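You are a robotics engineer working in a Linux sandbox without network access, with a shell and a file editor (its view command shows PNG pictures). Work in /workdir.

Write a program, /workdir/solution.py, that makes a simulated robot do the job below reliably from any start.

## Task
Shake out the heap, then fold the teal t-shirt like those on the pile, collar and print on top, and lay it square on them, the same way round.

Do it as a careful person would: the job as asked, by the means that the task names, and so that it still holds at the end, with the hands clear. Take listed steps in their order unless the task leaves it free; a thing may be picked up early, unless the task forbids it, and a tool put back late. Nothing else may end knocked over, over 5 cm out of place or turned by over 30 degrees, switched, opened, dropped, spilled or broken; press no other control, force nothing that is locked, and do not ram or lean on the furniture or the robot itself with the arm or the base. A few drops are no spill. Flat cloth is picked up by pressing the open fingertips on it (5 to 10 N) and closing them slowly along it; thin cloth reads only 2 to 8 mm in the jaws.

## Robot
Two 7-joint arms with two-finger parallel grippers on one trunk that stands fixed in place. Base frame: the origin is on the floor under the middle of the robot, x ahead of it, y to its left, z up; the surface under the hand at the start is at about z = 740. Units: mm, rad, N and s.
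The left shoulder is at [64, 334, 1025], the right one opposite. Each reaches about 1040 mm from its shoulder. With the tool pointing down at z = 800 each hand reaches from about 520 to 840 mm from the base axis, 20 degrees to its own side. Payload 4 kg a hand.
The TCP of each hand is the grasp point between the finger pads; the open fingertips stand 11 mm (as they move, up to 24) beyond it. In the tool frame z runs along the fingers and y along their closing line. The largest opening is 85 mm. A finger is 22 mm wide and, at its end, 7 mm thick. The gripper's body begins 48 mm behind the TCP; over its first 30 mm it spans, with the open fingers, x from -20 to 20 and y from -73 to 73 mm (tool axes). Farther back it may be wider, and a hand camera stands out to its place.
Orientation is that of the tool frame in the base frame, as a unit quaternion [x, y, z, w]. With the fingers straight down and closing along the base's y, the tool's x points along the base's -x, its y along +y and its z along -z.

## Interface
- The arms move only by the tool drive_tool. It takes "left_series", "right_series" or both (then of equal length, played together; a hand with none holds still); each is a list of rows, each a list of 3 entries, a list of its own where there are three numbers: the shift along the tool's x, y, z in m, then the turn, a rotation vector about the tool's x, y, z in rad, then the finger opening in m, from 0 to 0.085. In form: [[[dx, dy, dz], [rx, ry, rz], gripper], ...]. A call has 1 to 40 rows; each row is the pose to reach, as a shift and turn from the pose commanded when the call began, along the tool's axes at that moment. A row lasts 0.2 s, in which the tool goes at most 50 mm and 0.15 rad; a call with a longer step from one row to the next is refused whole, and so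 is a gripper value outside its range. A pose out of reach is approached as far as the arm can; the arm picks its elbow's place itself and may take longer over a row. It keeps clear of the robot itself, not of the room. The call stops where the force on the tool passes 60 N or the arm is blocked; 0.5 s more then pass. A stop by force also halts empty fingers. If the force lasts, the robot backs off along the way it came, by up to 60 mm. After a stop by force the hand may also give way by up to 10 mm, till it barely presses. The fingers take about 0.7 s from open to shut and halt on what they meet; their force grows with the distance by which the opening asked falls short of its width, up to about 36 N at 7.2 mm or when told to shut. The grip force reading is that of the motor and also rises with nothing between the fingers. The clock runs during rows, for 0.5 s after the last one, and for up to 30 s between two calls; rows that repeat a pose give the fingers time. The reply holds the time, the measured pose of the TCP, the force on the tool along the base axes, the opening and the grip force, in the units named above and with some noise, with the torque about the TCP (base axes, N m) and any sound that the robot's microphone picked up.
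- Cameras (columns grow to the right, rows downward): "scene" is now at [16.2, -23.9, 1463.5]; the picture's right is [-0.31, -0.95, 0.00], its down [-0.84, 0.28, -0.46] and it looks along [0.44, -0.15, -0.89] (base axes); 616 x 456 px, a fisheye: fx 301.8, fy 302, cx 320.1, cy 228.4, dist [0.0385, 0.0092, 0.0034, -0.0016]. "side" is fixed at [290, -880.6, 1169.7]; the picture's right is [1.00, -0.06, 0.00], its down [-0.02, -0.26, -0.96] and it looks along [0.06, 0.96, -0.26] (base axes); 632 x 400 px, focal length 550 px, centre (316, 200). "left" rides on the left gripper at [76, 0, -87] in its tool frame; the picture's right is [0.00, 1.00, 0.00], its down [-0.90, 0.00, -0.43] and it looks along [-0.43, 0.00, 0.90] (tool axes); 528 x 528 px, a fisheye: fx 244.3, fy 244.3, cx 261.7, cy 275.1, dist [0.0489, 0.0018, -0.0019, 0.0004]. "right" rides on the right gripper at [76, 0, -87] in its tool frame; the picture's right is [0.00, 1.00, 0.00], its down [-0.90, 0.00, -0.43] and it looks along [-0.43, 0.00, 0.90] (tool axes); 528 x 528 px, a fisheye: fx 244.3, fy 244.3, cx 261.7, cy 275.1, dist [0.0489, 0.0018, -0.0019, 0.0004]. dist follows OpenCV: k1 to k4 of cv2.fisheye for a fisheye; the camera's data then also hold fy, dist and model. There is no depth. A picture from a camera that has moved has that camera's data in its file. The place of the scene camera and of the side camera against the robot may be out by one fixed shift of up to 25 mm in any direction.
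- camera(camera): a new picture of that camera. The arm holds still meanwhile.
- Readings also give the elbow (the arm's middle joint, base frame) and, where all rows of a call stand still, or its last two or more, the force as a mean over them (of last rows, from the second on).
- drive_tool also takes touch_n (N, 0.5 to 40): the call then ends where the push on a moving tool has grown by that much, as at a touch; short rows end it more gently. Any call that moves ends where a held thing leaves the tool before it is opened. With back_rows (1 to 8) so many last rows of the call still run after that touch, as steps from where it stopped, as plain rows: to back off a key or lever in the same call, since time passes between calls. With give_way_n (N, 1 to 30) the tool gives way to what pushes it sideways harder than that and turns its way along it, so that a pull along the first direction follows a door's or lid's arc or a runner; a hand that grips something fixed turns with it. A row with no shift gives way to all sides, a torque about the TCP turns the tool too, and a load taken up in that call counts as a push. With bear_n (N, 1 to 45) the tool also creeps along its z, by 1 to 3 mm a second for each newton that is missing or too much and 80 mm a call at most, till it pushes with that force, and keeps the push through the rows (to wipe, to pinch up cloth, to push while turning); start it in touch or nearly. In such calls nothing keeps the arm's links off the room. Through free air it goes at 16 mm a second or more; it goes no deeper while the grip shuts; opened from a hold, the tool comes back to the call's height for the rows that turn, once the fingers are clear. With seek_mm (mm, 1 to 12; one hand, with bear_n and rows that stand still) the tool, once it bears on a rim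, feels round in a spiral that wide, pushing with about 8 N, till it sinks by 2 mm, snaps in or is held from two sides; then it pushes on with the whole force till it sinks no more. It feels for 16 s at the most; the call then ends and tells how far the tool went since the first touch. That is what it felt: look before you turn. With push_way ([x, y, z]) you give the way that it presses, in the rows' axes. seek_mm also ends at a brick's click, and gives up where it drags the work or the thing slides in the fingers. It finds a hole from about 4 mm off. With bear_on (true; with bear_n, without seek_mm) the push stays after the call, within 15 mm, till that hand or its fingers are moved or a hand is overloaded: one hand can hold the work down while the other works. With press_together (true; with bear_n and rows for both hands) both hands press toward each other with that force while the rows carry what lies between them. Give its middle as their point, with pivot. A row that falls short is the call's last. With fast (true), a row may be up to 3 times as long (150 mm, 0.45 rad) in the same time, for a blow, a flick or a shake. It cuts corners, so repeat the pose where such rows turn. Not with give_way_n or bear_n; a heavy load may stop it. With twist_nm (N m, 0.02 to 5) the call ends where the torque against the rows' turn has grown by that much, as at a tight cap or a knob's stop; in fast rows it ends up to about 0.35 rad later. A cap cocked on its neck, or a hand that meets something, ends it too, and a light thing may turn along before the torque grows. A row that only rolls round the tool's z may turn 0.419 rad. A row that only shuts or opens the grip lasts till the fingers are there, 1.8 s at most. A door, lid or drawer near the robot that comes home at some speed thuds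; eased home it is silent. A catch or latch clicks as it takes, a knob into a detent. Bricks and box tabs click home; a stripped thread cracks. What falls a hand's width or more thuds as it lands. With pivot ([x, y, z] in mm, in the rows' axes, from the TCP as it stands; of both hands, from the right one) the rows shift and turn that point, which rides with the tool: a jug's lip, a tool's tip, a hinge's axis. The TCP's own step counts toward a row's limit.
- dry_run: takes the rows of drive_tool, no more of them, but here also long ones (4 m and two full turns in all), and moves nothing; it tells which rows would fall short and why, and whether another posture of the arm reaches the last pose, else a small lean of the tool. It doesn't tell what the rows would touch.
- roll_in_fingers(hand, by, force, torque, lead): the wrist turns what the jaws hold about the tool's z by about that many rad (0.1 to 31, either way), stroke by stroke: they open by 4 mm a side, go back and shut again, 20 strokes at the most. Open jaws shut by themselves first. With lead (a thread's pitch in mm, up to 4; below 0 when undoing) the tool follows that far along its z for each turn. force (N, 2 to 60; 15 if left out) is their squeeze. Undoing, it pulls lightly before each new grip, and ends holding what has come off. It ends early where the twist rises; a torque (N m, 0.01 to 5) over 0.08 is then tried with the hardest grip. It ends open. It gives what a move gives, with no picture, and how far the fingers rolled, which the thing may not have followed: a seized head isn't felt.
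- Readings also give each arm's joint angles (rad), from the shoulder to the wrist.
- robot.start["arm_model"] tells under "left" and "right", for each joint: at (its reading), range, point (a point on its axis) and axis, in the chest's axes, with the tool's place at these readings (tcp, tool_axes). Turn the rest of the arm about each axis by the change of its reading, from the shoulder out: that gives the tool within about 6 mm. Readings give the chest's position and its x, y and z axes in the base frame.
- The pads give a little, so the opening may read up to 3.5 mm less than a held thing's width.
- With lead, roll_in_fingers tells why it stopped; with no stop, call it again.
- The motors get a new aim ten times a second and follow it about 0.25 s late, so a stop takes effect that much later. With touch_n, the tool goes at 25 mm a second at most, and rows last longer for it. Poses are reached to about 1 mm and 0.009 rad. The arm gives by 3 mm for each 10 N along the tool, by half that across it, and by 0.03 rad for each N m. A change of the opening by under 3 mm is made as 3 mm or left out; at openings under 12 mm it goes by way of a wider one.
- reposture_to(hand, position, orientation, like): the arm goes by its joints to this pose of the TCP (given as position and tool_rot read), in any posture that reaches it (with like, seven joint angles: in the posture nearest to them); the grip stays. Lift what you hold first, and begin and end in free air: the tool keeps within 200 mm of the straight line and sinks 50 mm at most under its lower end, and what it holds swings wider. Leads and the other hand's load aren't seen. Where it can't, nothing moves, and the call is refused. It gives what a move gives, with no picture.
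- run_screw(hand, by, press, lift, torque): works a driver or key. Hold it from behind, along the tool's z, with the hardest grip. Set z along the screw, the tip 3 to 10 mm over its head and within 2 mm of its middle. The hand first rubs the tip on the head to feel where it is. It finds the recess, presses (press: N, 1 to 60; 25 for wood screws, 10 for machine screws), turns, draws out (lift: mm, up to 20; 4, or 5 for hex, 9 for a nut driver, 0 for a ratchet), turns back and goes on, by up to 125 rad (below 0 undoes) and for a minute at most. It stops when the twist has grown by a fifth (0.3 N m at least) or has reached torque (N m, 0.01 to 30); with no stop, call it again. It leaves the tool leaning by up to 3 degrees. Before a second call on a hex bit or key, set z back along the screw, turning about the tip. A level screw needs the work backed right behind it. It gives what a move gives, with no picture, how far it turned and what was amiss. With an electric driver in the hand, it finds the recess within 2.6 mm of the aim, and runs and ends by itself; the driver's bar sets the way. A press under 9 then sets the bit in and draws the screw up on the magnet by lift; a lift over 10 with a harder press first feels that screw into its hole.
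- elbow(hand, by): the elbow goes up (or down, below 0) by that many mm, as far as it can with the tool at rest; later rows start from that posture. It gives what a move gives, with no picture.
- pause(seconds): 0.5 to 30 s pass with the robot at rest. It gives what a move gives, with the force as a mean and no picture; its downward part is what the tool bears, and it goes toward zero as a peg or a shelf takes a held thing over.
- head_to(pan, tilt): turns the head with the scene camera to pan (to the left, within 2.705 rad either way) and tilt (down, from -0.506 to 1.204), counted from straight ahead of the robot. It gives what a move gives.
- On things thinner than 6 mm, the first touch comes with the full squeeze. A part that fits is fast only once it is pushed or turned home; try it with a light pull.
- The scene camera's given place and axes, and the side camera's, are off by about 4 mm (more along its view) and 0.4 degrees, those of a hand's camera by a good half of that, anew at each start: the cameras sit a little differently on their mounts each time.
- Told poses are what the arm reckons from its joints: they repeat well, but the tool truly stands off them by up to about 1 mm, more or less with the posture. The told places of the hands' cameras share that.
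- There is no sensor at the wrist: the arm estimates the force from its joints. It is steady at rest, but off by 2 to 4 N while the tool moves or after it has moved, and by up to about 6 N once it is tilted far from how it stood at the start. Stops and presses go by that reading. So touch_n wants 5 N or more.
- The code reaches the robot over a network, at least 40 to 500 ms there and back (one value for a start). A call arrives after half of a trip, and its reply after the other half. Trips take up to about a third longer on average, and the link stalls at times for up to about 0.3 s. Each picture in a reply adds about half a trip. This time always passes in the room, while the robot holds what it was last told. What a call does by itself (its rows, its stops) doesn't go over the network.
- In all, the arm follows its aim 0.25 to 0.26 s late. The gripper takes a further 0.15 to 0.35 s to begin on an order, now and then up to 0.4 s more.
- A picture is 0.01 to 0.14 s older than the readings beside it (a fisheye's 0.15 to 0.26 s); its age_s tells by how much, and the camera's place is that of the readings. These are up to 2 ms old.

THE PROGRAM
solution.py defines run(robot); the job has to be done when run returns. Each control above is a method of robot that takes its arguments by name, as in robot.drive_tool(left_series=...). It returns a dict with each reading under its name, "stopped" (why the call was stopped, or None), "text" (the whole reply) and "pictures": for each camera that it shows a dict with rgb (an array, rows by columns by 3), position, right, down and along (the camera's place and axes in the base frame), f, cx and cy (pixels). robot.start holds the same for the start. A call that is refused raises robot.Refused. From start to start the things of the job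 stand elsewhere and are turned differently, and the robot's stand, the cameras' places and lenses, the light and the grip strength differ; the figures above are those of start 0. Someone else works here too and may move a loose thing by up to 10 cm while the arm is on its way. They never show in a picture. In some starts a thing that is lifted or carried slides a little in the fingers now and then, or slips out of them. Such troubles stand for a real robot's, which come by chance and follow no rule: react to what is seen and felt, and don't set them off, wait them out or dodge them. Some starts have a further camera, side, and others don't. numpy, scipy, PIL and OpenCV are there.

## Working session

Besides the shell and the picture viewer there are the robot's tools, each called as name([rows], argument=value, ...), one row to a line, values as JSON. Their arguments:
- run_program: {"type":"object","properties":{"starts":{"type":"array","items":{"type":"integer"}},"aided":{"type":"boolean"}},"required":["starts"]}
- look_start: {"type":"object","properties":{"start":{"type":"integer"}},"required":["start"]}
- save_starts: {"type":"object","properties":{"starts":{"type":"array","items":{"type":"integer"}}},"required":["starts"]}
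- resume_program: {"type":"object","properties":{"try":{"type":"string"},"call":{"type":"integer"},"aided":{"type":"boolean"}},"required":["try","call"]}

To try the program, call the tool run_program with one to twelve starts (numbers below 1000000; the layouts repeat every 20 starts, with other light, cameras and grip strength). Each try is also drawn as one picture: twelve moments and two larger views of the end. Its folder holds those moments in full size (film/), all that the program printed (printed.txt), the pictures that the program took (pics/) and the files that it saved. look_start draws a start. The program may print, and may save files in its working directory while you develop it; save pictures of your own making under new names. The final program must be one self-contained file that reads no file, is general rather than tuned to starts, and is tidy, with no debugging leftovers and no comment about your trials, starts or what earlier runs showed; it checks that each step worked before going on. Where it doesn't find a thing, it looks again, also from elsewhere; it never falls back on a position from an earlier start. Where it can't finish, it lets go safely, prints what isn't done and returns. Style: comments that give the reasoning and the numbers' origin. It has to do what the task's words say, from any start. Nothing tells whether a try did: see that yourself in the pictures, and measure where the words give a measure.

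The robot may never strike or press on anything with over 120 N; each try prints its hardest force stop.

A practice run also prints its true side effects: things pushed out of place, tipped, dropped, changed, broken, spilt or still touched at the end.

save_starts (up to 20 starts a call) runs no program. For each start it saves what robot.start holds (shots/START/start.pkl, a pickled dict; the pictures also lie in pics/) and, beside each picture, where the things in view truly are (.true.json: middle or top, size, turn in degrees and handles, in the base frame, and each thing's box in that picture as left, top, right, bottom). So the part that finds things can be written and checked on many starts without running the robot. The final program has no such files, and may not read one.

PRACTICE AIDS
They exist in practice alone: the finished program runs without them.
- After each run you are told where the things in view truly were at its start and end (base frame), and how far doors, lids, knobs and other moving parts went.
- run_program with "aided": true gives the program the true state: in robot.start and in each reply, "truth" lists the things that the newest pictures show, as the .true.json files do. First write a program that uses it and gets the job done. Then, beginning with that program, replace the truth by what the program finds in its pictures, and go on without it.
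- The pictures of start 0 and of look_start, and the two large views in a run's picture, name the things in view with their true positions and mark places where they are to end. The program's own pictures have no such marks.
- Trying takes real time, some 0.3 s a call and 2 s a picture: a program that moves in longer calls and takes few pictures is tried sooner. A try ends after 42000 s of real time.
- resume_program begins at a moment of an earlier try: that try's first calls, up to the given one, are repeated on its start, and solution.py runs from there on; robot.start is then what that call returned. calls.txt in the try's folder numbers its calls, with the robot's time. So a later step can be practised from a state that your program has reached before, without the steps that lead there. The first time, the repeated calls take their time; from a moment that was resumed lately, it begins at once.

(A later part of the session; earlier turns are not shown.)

run_program(starts=[241,261,262,263,264,268,269,271,273,276,277,281], aided=false)

```text
start 241: the program ran to its end; ended at 235 s after 100 calls; force stops 0; side effects: none; picture: runs/025_start241/film.png
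truly, at the start (base frame, mm): teal t-shirt middle [393.0, -157.0, 784.0], its own corners (two of the hem, then the upper outer ends) [[487.0, -149.0, 744.0], [383.0, -176.0, 742.0], [474.0, -32.0, 752.0], [462.0, -217.0, 741.0]], the middle of its top edge [284.0, -126.0, 745.0], 12% lying open; folded teal t-shirt middle [416.0, -560.0, 769.0], turned -91.0 degrees; folded teal t-shirt middle [430.0, -559.0, 749.0], turned -92.0 degrees
truly, at the end (base frame, mm): teal t-shirt middle [390.0, -548.0, 797.0], its own corners (two of the hem, then the upper outer ends) [[512.0, -479.0, 782.0], [479.0, -615.0, 781.0], [482.0, -530.0, 798.0], [488.0, -549.0, 789.0]], the middle of its top edge [586.0, -555.0, 781.0], 29% lying open; folded teal t-shirt middle [416.0, -560.0, 769.0], turned -91.0 degrees; folded teal t-shirt middle [430.0, -559.0, 749.0], turned -92.0 degrees
truly, parts that move: light switch rocker turns from -7 (shut) to 7 (open) degrees: 7 at the start, 7 to 7 on the way, 7 at the end; second light switch rocker turns from -7 (shut) to 7 (open) degrees: 7 at the start, 7 to 7 on the way, 7 at the end; door lever turns from 0 (shut) to 40 (open) degrees: -0 at the start, -0 to -0 on the way, -0 at the end
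The shirt lies folded on the pile.

start 261: the program ran to its end; ended at 233 s after 100 calls; force stops 0; side effects: none; picture: runs/025_start261/film.png
truly, at the start (base frame, mm): teal t-shirt middle [393.0, -157.0, 784.0], its own corners (two of the hem, then the upper outer ends) [[487.0, -149.0, 744.0], [383.0, -176.0, 742.0], [474.0, -32.0, 752.0], [462.0, -217.0, 741.0]], the middle of its top edge [284.0, -126.0, 745.0], 12% lying open; folded teal t-shirt middle [416.0, -560.0, 769.0], turned -91.0 degrees; folded teal t-shirt middle [430.0, -560.0, 749.0], turned -92.0 degrees
truly, at the end (base frame, mm): teal t-shirt middle [390.0, -561.0, 795.0], its own corners (two of the hem, then the upper outer ends) [[516.0, -496.0, 790.0], [472.0, -603.0, 786.0], [490.0, -558.0, 798.0], [456.0, -549.0, 787.0]], the middle of its top edge [580.0, -557.0, 781.0], 29% lying open; folded teal t-shirt middle [416.0, -560.0, 769.0], turned -91.0 degrees; folded teal t-shirt middle [430.0, -560.0, 749.0], turned -92.0 degrees
truly, parts that move: light switch rocker turns from -7 (shut) to 7 (open) degrees: 7 at the start, 7 to 7 on the way, 7 at the end; second light switch rocker turns from -7 (shut) to 7 (open) degrees: 7 at the start, 7 to 7 on the way, 7 at the end; door lever turns from 0 (shut) to 40 (open) degrees: -0 at the start, -0 to -0 on the way, -0 at the end
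The shirt lies folded on the pile.

start 262: the program ran to its end; ended at 235 s after 100 calls; force stops 0; side effects: none; picture: runs/025_start262/film.png
truly, at the start (base frame, mm): teal t-shirt middle [393.0, -157.0, 784.0], its own corners (two of the hem, then the upper outer ends) [[487.0, -149.0, 744.0], [383.0, -176.0, 742.0], [474.0, -32.0, 752.0], [462.0, -217.0, 741.0]], the middle of its top edge [284.0, -126.0, 745.0], 12% lying open; folded teal t-shirt middle [414.0, -597.0, 769.0], turned -90.0 degrees; folded teal t-shirt middle [429.0, -595.0, 749.0], turned -91.0 degrees
truly, at the end (base frame, mm): teal t-shirt middle [390.0, -594.0, 795.0], its own corners (two of the hem, then the upper outer ends) [[525.0, -506.0, 783.0], [504.0, -678.0, 789.0], [488.0, -612.0, 802.0], [487.0, -584.0, 786.0]], the middle of its top edge [578.0, -603.0, 781.0], 30% lying open; folded teal t-shirt middle [414.0, -597.0, 769.0], turned -90.0 degrees; folded teal t-shirt middle [429.0, -595.0, 749.0], turned -91.0 degrees
truly, parts that move: door lever turns from 0 (shut) to 40 (open) degrees: -0 at the start, -0 to -0 on the way, -0 at the end; light switch rocker turns from -7 (shut) to 7 (open) degrees: 7 at the start, 7 to 7 on the way, 7 at the end; second light switch rocker turns from -7 (shut) to 7 (open) degrees: 7 at the start, 7 to 7 on the way, 7 at the end
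The shirt lies folded on the pile.

start 263: the program ran to its end; ended at 232 s after 100 calls; force stops 0; side effects: none; picture: runs/025_start263/film.png
truly, at the start (base frame, mm): teal t-shirt middle [377.0, -112.0, 784.0], its own corners (two of the hem, then the upper outer ends) [[283.0, -120.0, 744.0], [387.0, -94.0, 742.0], [297.0, -238.0, 752.0], [308.0, -53.0, 741.0]], the middle of its top edge [486.0, -144.0, 745.0], 12% lying open; folded teal t-shirt middle [421.0, -587.0, 769.0], turned -96.0 degrees; folded teal t-shirt middle [435.0, -593.0, 749.0], turned -98.0 degrees
truly, at the end (base frame, mm): teal t-shirt middle [400.0, -582.0, 794.0], its own corners (two of the hem, then the upper outer ends) [[543.0, -553.0, 791.0], [492.0, -666.0, 782.0], [499.0, -593.0, 806.0], [485.0, -590.0, 784.0]], the middle of its top edge [588.0, -602.0, 781.0], 29% lying open; folded teal t-shirt middle [421.0, -587.0, 769.0], turned -96.0 degrees; folded teal t-shirt middle [435.0, -593.0, 749.0], turned -98.0 degrees
truly, parts that move: light switch rocker turns from -7 (shut) to 7 (open) degrees: 7 at the start, 7 to 7 on the way, 7 at the end; second light switch rocker turns from -7 (shut) to 7 (open) degrees: 7 at the start, 7 to 7 on the way, 7 at the end; door lever turns from 0 (shut) to 40 (open) degrees: -0 at the start, -0 to -0 on the way, -0 at the end
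The shirt lies folded on the pile.

start 264: the program ran to its end; ended at 236 s after 100 calls; force stops 0; side effects: none; picture: runs/025_start264/film.png
truly, at the start (base frame, mm): teal t-shirt middle [393.0, -157.0, 784.0], its own corners (two of the hem, then the upper outer ends) [[487.0, -149.0, 744.0], [383.0, -176.0, 742.0], [474.0, -32.0, 752.0], [462.0, -217.0, 741.0]], the middle of its top edge [284.0, -126.0, 745.0], 12% lying open; folded teal t-shirt middle [435.0, -561.0, 769.0], turned -100.0 degrees; folded teal t-shirt middle [448.0, -563.0, 749.0], turned -101.0 degrees
truly, at the end (base frame, mm): teal t-shirt middle [411.0, -551.0, 793.0], its own corners (two of the hem, then the upper outer ends) [[570.0, -510.0, 781.0], [504.0, -643.0, 796.0], [506.0, -591.0, 799.0], [506.0, -556.0, 785.0]], the middle of its top edge [598.0, -588.0, 781.0], 30% lying open; folded teal t-shirt middle [435.0, -561.0, 769.0], turned -100.0 degrees; folded teal t-shirt middle [448.0, -563.0, 749.0], turned -101.0 degrees
truly, parts that move: light switch rocker turns from -7 (shut) to 7 (open) degrees: 7 at the start, 7 to 7 on the way, 7 at the end; second light switch rocker turns from -7 (shut) to 7 (open) degrees: 7 at the start, 7 to 7 on the way, 7 at the end; door lever turns from 0 (shut) to 40 (open) degrees: -0 at the start, -0 to -0 on the way, -0 at the end
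The shirt lies folded on the pile.

start 268: the program ran to its end; ended at 222 s after 100 calls; force stops 0; side effects: none; picture: runs/025_start268/film.png
truly, at the start (base frame, mm): teal t-shirt middle [377.0, -113.0, 784.0], its own corners (two of the hem, then the upper outer ends) [[283.0, -121.0, 744.0], [387.0, -94.0, 742.0], [296.0, -238.0, 752.0], [308.0, -53.0, 741.0]], the middle of its top edge [486.0, -144.0, 745.0], 12% lying open; folded teal t-shirt middle [432.0, -518.0, 769.0], turned -91.0 degrees; folded teal t-shirt middle [446.0, -518.0, 749.0], turned -92.0 degrees
truly, at the end (base frame, mm): teal t-shirt middle [406.0, -522.0, 793.0], its own corners (two of the hem, then the upper outer ends) [[538.0, -473.0, 784.0], [517.0, -611.0, 795.0], [508.0, -551.0, 802.0], [495.0, -507.0, 785.0]], the middle of its top edge [592.0, -520.0, 781.0], 29% lying open; folded teal t-shirt middle [432.0, -518.0, 769.0], turned -91.0 degrees; folded teal t-shirt middle [446.0, -518.0, 749.0], turned -92.0 degrees
truly, parts that move: light switch rocker turns from -7 (shut) to 7 (open) degrees: 7 at the start, 7 to 7 on the way, 7 at the end; second light switch rocker turns from -7 (shut) to 7 (open) degrees: 7 at the start, 7 to 7 on the way, 7 at the end; door lever turns from 0 (shut) to 40 (open) degrees: -0 at the start, -0 to -0 on the way, -0 at the end
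The shirt lies folded on the pile.

start 269: the program ran to its end; ended at 254 s after 100 calls; force stops 0; side effects: none; picture: runs/025_start269/film.png
truly, at the start (base frame, mm): teal t-shirt middle [393.0, -157.0, 784.0], its own corners (two of the hem, then the upper outer ends) [[487.0, -149.0, 744.0], [383.0, -176.0, 742.0], [474.0, -32.0, 752.0], [462.0, -217.0, 741.0]], the middle of its top edge [284.0, -126.0, 745.0], 12% lying open; folded teal t-shirt middle [430.0, -562.0, 769.0], turned -82.0 degrees; folded teal t-shirt middle [441.0, -549.0, 749.0], turned -84.0 degrees
truly, at the end (base frame, mm): teal t-shirt middle [408.0, -565.0, 795.0], its own corners (two of the hem, then the upper outer ends) [[547.0, -477.0, 791.0], [510.0, -614.0, 781.0], [506.0, -537.0, 801.0], [500.0, -544.0, 792.0]], the middle of its top edge [598.0, -536.0, 781.0], 29% lying open; folded teal t-shirt middle [430.0, -562.0, 769.0], turned -82.0 degrees; folded teal t-shirt middle [441.0, -549.0, 749.0], turned -84.0 degrees
truly, parts that move: light switch rocker turns from -7 (shut) to 7 (open) degrees: 7 at the start, 7 to 7 on the way, 7 at the end; second light switch rocker turns from -7 (shut) to 7 (open) degrees: 7 at the start, 7 to 7 on the way, 7 at the end; door lever turns from 0 (shut) to 40 (open) degrees: -0 at the start, -0 to -0 on the way, -0 at the end
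The shirt lies folded on the pile.

start 271: the program ran to its end; ended at 268 s after 101 calls; force stops 0; side effects: none; picture: runs/025_start271/film.png
truly, at the start (base frame, mm): teal t-shirt middle [393.0, -157.0, 784.0], its own corners (two of the hem, then the upper outer ends) [[487.0, -149.0, 744.0], [383.0, -176.0, 742.0], [474.0, -32.0, 752.0], [462.0, -217.0, 741.0]], the middle of its top edge [284.0, -126.0, 745.0], 12% lying open; folded teal t-shirt middle [439.0, -627.0, 769.0], turned -105.0 degrees; folded teal t-shirt middle [450.0, -624.0, 749.0], turned -107.0 degrees
truly, at the end (base frame, mm): teal t-shirt middle [421.0, -620.0, 795.0], its own corners (two of the hem, then the upper outer ends) [[546.0, -586.0, 789.0], [491.0, -702.0, 785.0], [511.0, -665.0, 794.0], [516.0, -638.0, 810.0]], the middle of its top edge [604.0, -659.0, 781.0], 31% lying open; folded teal t-shirt middle [439.0, -627.0, 769.0], turned -105.0 degrees; folded teal t-shirt middle [450.0, -624.0, 749.0], turned -107.0 degrees
truly, parts that move: light switch rocker turns from -7 (shut) to 7 (open) degrees: 7 at the start, 7 to 7 on the way, 7 at the end; second light switch rocker turns from -7 (shut) to 7 (open) degrees: 7 at the start, 7 to 7 on the way, 7 at the end; door lever turns from 0 (shut) to 40 (open) degrees: -0 at the start, -0 to -0 on the way, -0 at the end
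The shirt lies folded on the pile.

start 273: the program ran to its end; ended at 230 s after 100 calls; force stops 0; side effects: none; picture: runs/025_start273/film.png
truly, at the start (base frame, mm): teal t-shirt middle [393.0, -157.0, 784.0], its own corners (two of the hem, then the upper outer ends) [[487.0, -149.0, 744.0], [383.0, -176.0, 742.0], [474.0, -32.0, 752.0], [462.0, -217.0, 741.0]], the middle of its top edge [284.0, -126.0, 745.0], 12% lying open; folded teal t-shirt middle [420.0, -507.0, 769.0], turned -82.0 degrees; folded teal t-shirt middle [431.0, -495.0, 749.0], turned -83.0 degrees
truly, at the end (base frame, mm): teal t-shirt middle [399.0, -514.0, 793.0], its own corners (two of the hem, then the upper outer ends) [[515.0, -442.0, 787.0], [519.0, -586.0, 793.0], [494.0, -496.0, 801.0], [494.0, -475.0, 787.0]], the middle of its top edge [588.0, -491.0, 781.0], 30% lying open; folded teal t-shirt middle [419.0, -507.0, 769.0], turned -82.0 degrees; folded teal t-shirt middle [431.0, -495.0, 749.0], turned -83.0 degrees
truly, parts that move: door lever turns from 0 (shut) to 40 (open) degrees: -0 at the start, -0 to -0 on the way, -0 at the end; light switch rocker turns from -7 (shut) to 7 (open) degrees: 7 at the start, 7 to 7 on the way, 7 at the end; second light switch rocker turns from -7 (shut) to 7 (open) degrees: 7 at the start, 7 to 7 on the way, 7 at the end
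The shirt lies folded on the pile.

start 276: the program ran to its end; ended at 259 s after 100 calls; force stops 0; side effects: none; picture: runs/025_start276/film.png
truly, at the start (base frame, mm): teal t-shirt middle [393.0, -157.0, 784.0], its own corners (two of the hem, then the upper outer ends) [[487.0, -149.0, 744.0], [383.0, -176.0, 742.0], [474.0, -32.0, 752.0], [462.0, -217.0, 741.0]], the middle of its top edge [284.0, -126.0, 745.0], 12% lying open; folded teal t-shirt middle [427.0, -560.0, 769.0], turned -83.0 degrees; folded teal t-shirt middle [439.0, -548.0, 749.0], turned -84.0 degrees
truly, at the end (base frame, mm): teal t-shirt middle [403.0, -561.0, 793.0], its own corners (two of the hem, then the upper outer ends) [[518.0, -498.0, 789.0], [527.0, -622.0, 787.0], [493.0, -539.0, 800.0], [497.0, -541.0, 786.0]], the middle of its top edge [587.0, -538.0, 781.0], 29% lying open; folded teal t-shirt middle [427.0, -560.0, 769.0], turned -83.0 degrees; folded teal t-shirt middle [439.0, -548.0, 749.0], turned -84.0 degrees
truly, parts that move: light switch rocker turns from -7 (shut) to 7 (open) degrees: 7 at the start, 7 to 7 on the way, 7 at the end; second light switch rocker turns from -7 (shut) to 7 (open) degrees: 7 at the start, 7 to 7 on the way, 7 at the end; door lever turns from 0 (shut) to 40 (open) degrees: -0 at the start, -0 to -0 on the way, -0 at the end
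The shirt lies folded on the pile.

start 277: the program ran to its end; ended at 242 s after 100 calls; force stops 0; side effects: none; picture: runs/025_start277/film.png
truly, at the start (base frame, mm): teal t-shirt middle [377.0, -112.0, 784.0], its own corners (two of the hem, then the upper outer ends) [[283.0, -120.0, 744.0], [387.0, -94.0, 742.0], [297.0, -238.0, 752.0], [308.0, -53.0, 741.0]], the middle of its top edge [486.0, -144.0, 745.0], 12% lying open; folded teal t-shirt middle [412.0, -510.0, 769.0], turned -85.0 degrees; folded teal t-shirt middle [424.0, -502.0, 749.0], turned -87.0 degrees
truly, at the end (base frame, mm): teal t-shirt middle [393.0, -511.0, 792.0], its own corners (two of the hem, then the upper outer ends) [[506.0, -462.0, 792.0], [517.0, -588.0, 783.0], [483.0, -502.0, 799.0], [496.0, -487.0, 785.0]], the middle of its top edge [580.0, -497.0, 781.0], 30% lying open; folded teal t-shirt middle [412.0, -510.0, 769.0], turned -85.0 degrees; folded teal t-shirt middle [424.0, -502.0, 749.0], turned -87.0 degrees
truly, parts that move: second light switch rocker turns from -7 (shut) to 7 (open) degrees: 7 at the start, 7 to 7 on the way, 7 at the end; light switch rocker turns from -7 (shut) to 7 (open) degrees: 7 at the start, 7 to 7 on the way, 7 at the end; door lever turns from 0 (shut) to 40 (open) degrees: -0 at the start, -0 to -0 on the way, -0 at the end
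The shirt lies folded on the pile.

start 281: the program ran to its end; ended at 234 s after 100 calls; force stops 0; side effects: none; picture: runs/025_start281/film.png
truly, at the start (base frame, mm): teal t-shirt middle [393.0, -157.0, 784.0], its own corners (two of the hem, then the upper outer ends) [[487.0, -149.0, 744.0], [383.0, -176.0, 742.0], [474.0, -32.0, 752.0], [462.0, -217.0, 741.0]], the middle of its top edge [284.0, -126.0, 745.0], 12% lying open; folded teal t-shirt middle [416.0, -560.0, 769.0], turned -91.0 degrees; folded teal t-shirt middle [430.0, -559.0, 749.0], turned -92.0 degrees
truly, at the end (base frame, mm): teal t-shirt middle [391.0, -563.0, 793.0], its own corners (two of the hem, then the upper outer ends) [[526.0, -519.0, 785.0], [484.0, -635.0, 797.0], [479.0, -560.0, 801.0], [490.0, -564.0, 785.0]], the middle of its top edge [578.0, -578.0, 781.0], 30% lying open; folded teal t-shirt middle [416.0, -560.0, 769.0], turned -91.0 degrees; folded teal t-shirt middle [430.0, -559.0, 749.0], turned -92.0 degrees
truly, parts that move: light switch rocker turns from -7 (shut) to 7 (open) degrees: 7 at the start, 7 to 7 on the way, 7 at the end; second light switch rocker turns from -7 (shut) to 7 (open) degrees: 7 at the start, 7 to 7 on the way, 7 at the end; door lever turns from 0 (shut) to 40 (open) degrees: -0 at the start, -0 to -0 on the way, -0 at the end
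The shirt lies folded on the pile.
```

```bash
cd /workdir/dev2; python3 fin.py 025; cp /workdir/view/a.png /workdir/view/fin25.png; python3 collar.py 025; cmp /workdir/solution.py /workdir/runs/025_start281/solution.py && echo "solution.py = file that ran"; grep -il "thud\|left the tool\|slip" /workdir/runs/025_*/calls.txt /workdir/runs/025_*/printed.txt
```

```text
241 L [141. 143. 139. 131. 129.] R [137. 137. 133. 127. 127.] max 145.0 137.0 crease [363. 373. 365.] neck [ 5. 15. 15.] print [156.  -8. 176.]
261 L [145. 141. 133. 129. 127.] R [139. 139. 134. 137. 135.] max 145.0 141.0 crease [359. 363. 363.] neck [ 3. 15.  1.] print [148.   2. 184.]
262 L [147. 147. 143. 133. 137.] R [145. 141. 139. 133. 129.] max 149.0 145.0 crease [363. 371. 369.] neck [ 7. 21.  9.] print [152.   3. 174.]
263 L [139. 141. 135. 135. 135.] R [139. 137. 137. 135. 133.] max 141.0 141.0 crease [353. 363. 363.] neck [-5. 13.  1.] print [146.  -1. 174.]
264 L [147. 149. 147. 139. 145.] R [139. 135. 133. 127. 125.] max 149.0 139.0 crease [359. 371. 371.] neck [-3. 19. 11.] print [148.   8. 176.]
268 L [135. 135. 135. 131. 128.] R [147. 153. 149. 138. 133.] max 137.0 153.0 crease [361. 369. 371.] neck [ 1. 19.  5.] print [150.   2. 176.]
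269 L [143. 141. 137. 129. 125.] R [139. 139. 139. 135. 135.] max 143.0 141.0 crease [353. 363. 361.] neck [-1.  9. -3.] print [148.  -3. 174.]
271 L [153. 153. 147. 142. 139.] R [147. 143. 145. 141. 132.] max 155.0 147.0 crease [361. 365. 365.] neck [ 5. 15.  3.] print [144.   2. 176.]
273 L [141. 139. 134. 131. 135.] R [151. 153. 147. 141. 139.] max 143.0 153.0 crease [357. 367. 365.] neck [ 1. 15.  3.] print [148.  -3. 174.]
276 L [147. 144. 142. 139. 133.] R [143. 143. 140. 131. 133.] max 147.0 143.0 crease [363. 369. 367.] neck [ 1. 17.  3.] print [146.  -1. 178.]
277 L [147. 141. 139. 135. 137.] R [145. 145. 143. 135. 135.] max 147.0 145.0 crease [353. 363. 363.] neck [-3. 13.  3.] print [144.  -4. 172.]
281 L [141. 137. 135. 135. 133.] R [147. 147. 143. 137. 137.] max 141.0 149.0 crease [363. 367. 369.] neck [ 5. 17.  9.] print [148.  -6. 176.]
025 241 dip0   6.0 dip_mid   3.0 dip_search   6.0 mid -8.0
025 261 dip0  12.0 dip_mid  12.0 dip_search  12.0 mid 2.0
025 262 dip0  11.0 dip_mid  11.0 dip_search  13.0 mid -2.0
025 263 dip0  15.0 dip_mid  15.0 dip_search  15.0 mid 0.0
025 264 dip0  15.0 dip_mid  13.0 dip_search  13.0 mid 6.0
025 268 dip0  14.0 dip_mid  14.0 dip_search  14.0 mid 6.0
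025 269 dip0  12.0 dip_mid  12.5 dip_search  12.5 mid -1.259999999999998
025 271 dip0   9.0 dip_mid  12.0 dip_search  14.0 mid 2.0
025 273 dip0  13.0 dip_mid  15.0 dip_search  15.0 mid -3.0
025 276 dip0  16.0 dip_mid  17.0 dip_search  17.0 mid -1.0
025 277 dip0  12.0 dip_mid  12.0 dip_search  12.0 mid -4.0
025 281 dip0  11.0 dip_mid  12.0 dip_search  15.0 mid -4.0
solution.py = file that ran
```

View /workdir/view/fin25.png

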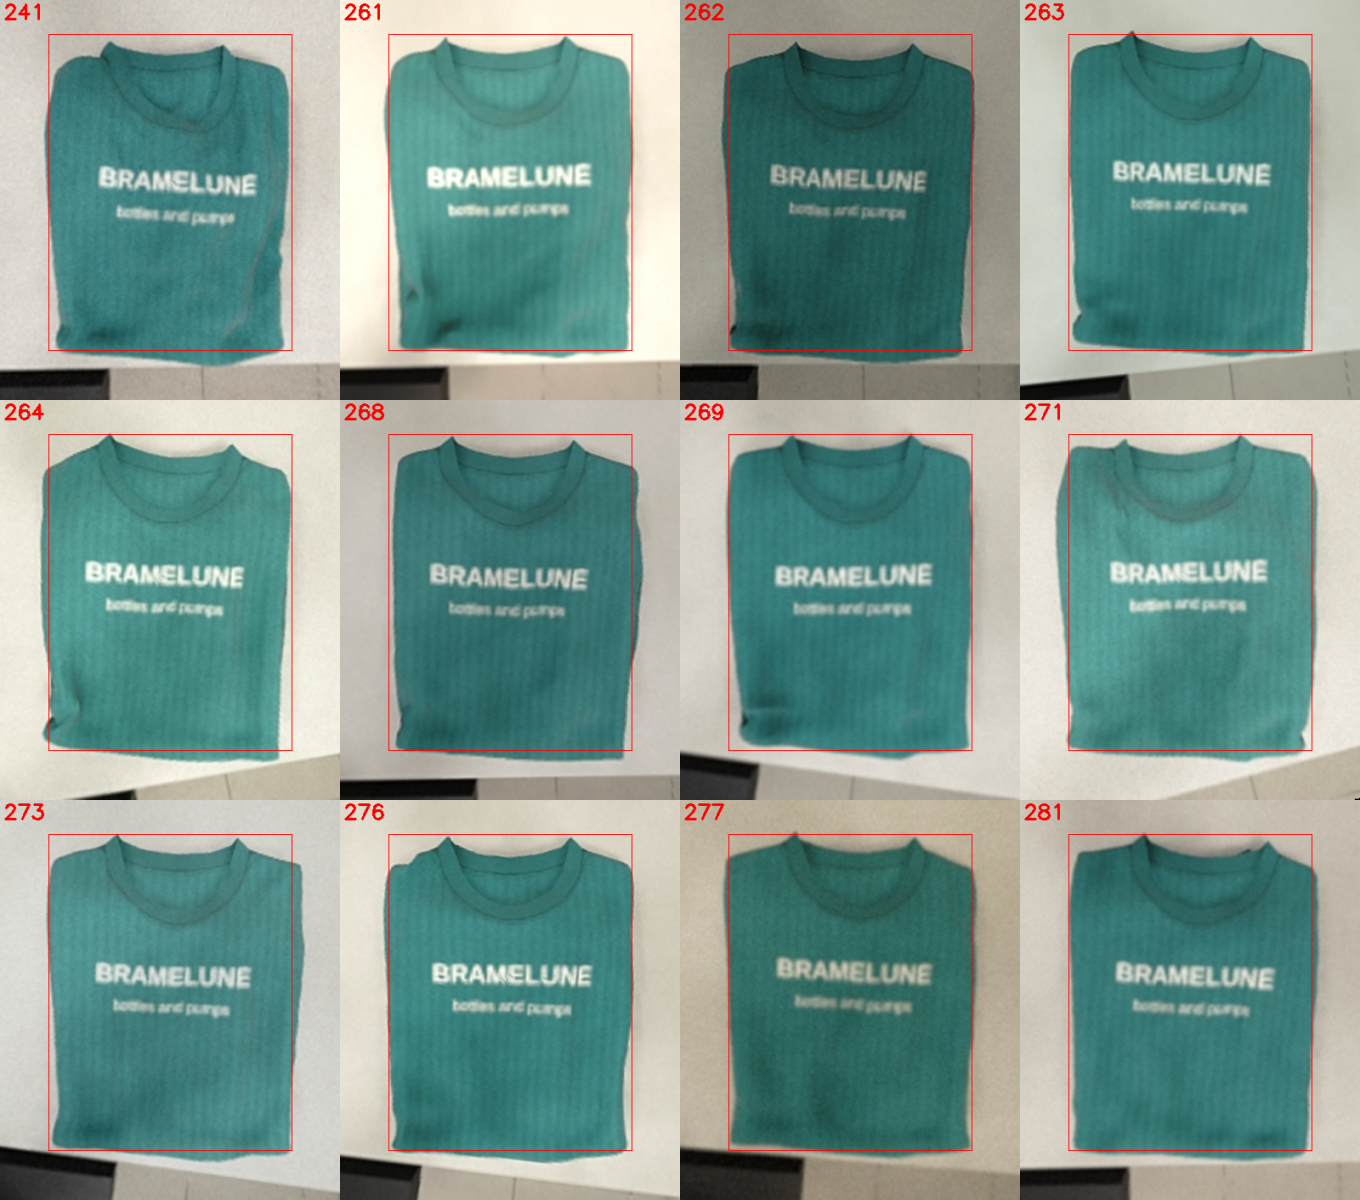

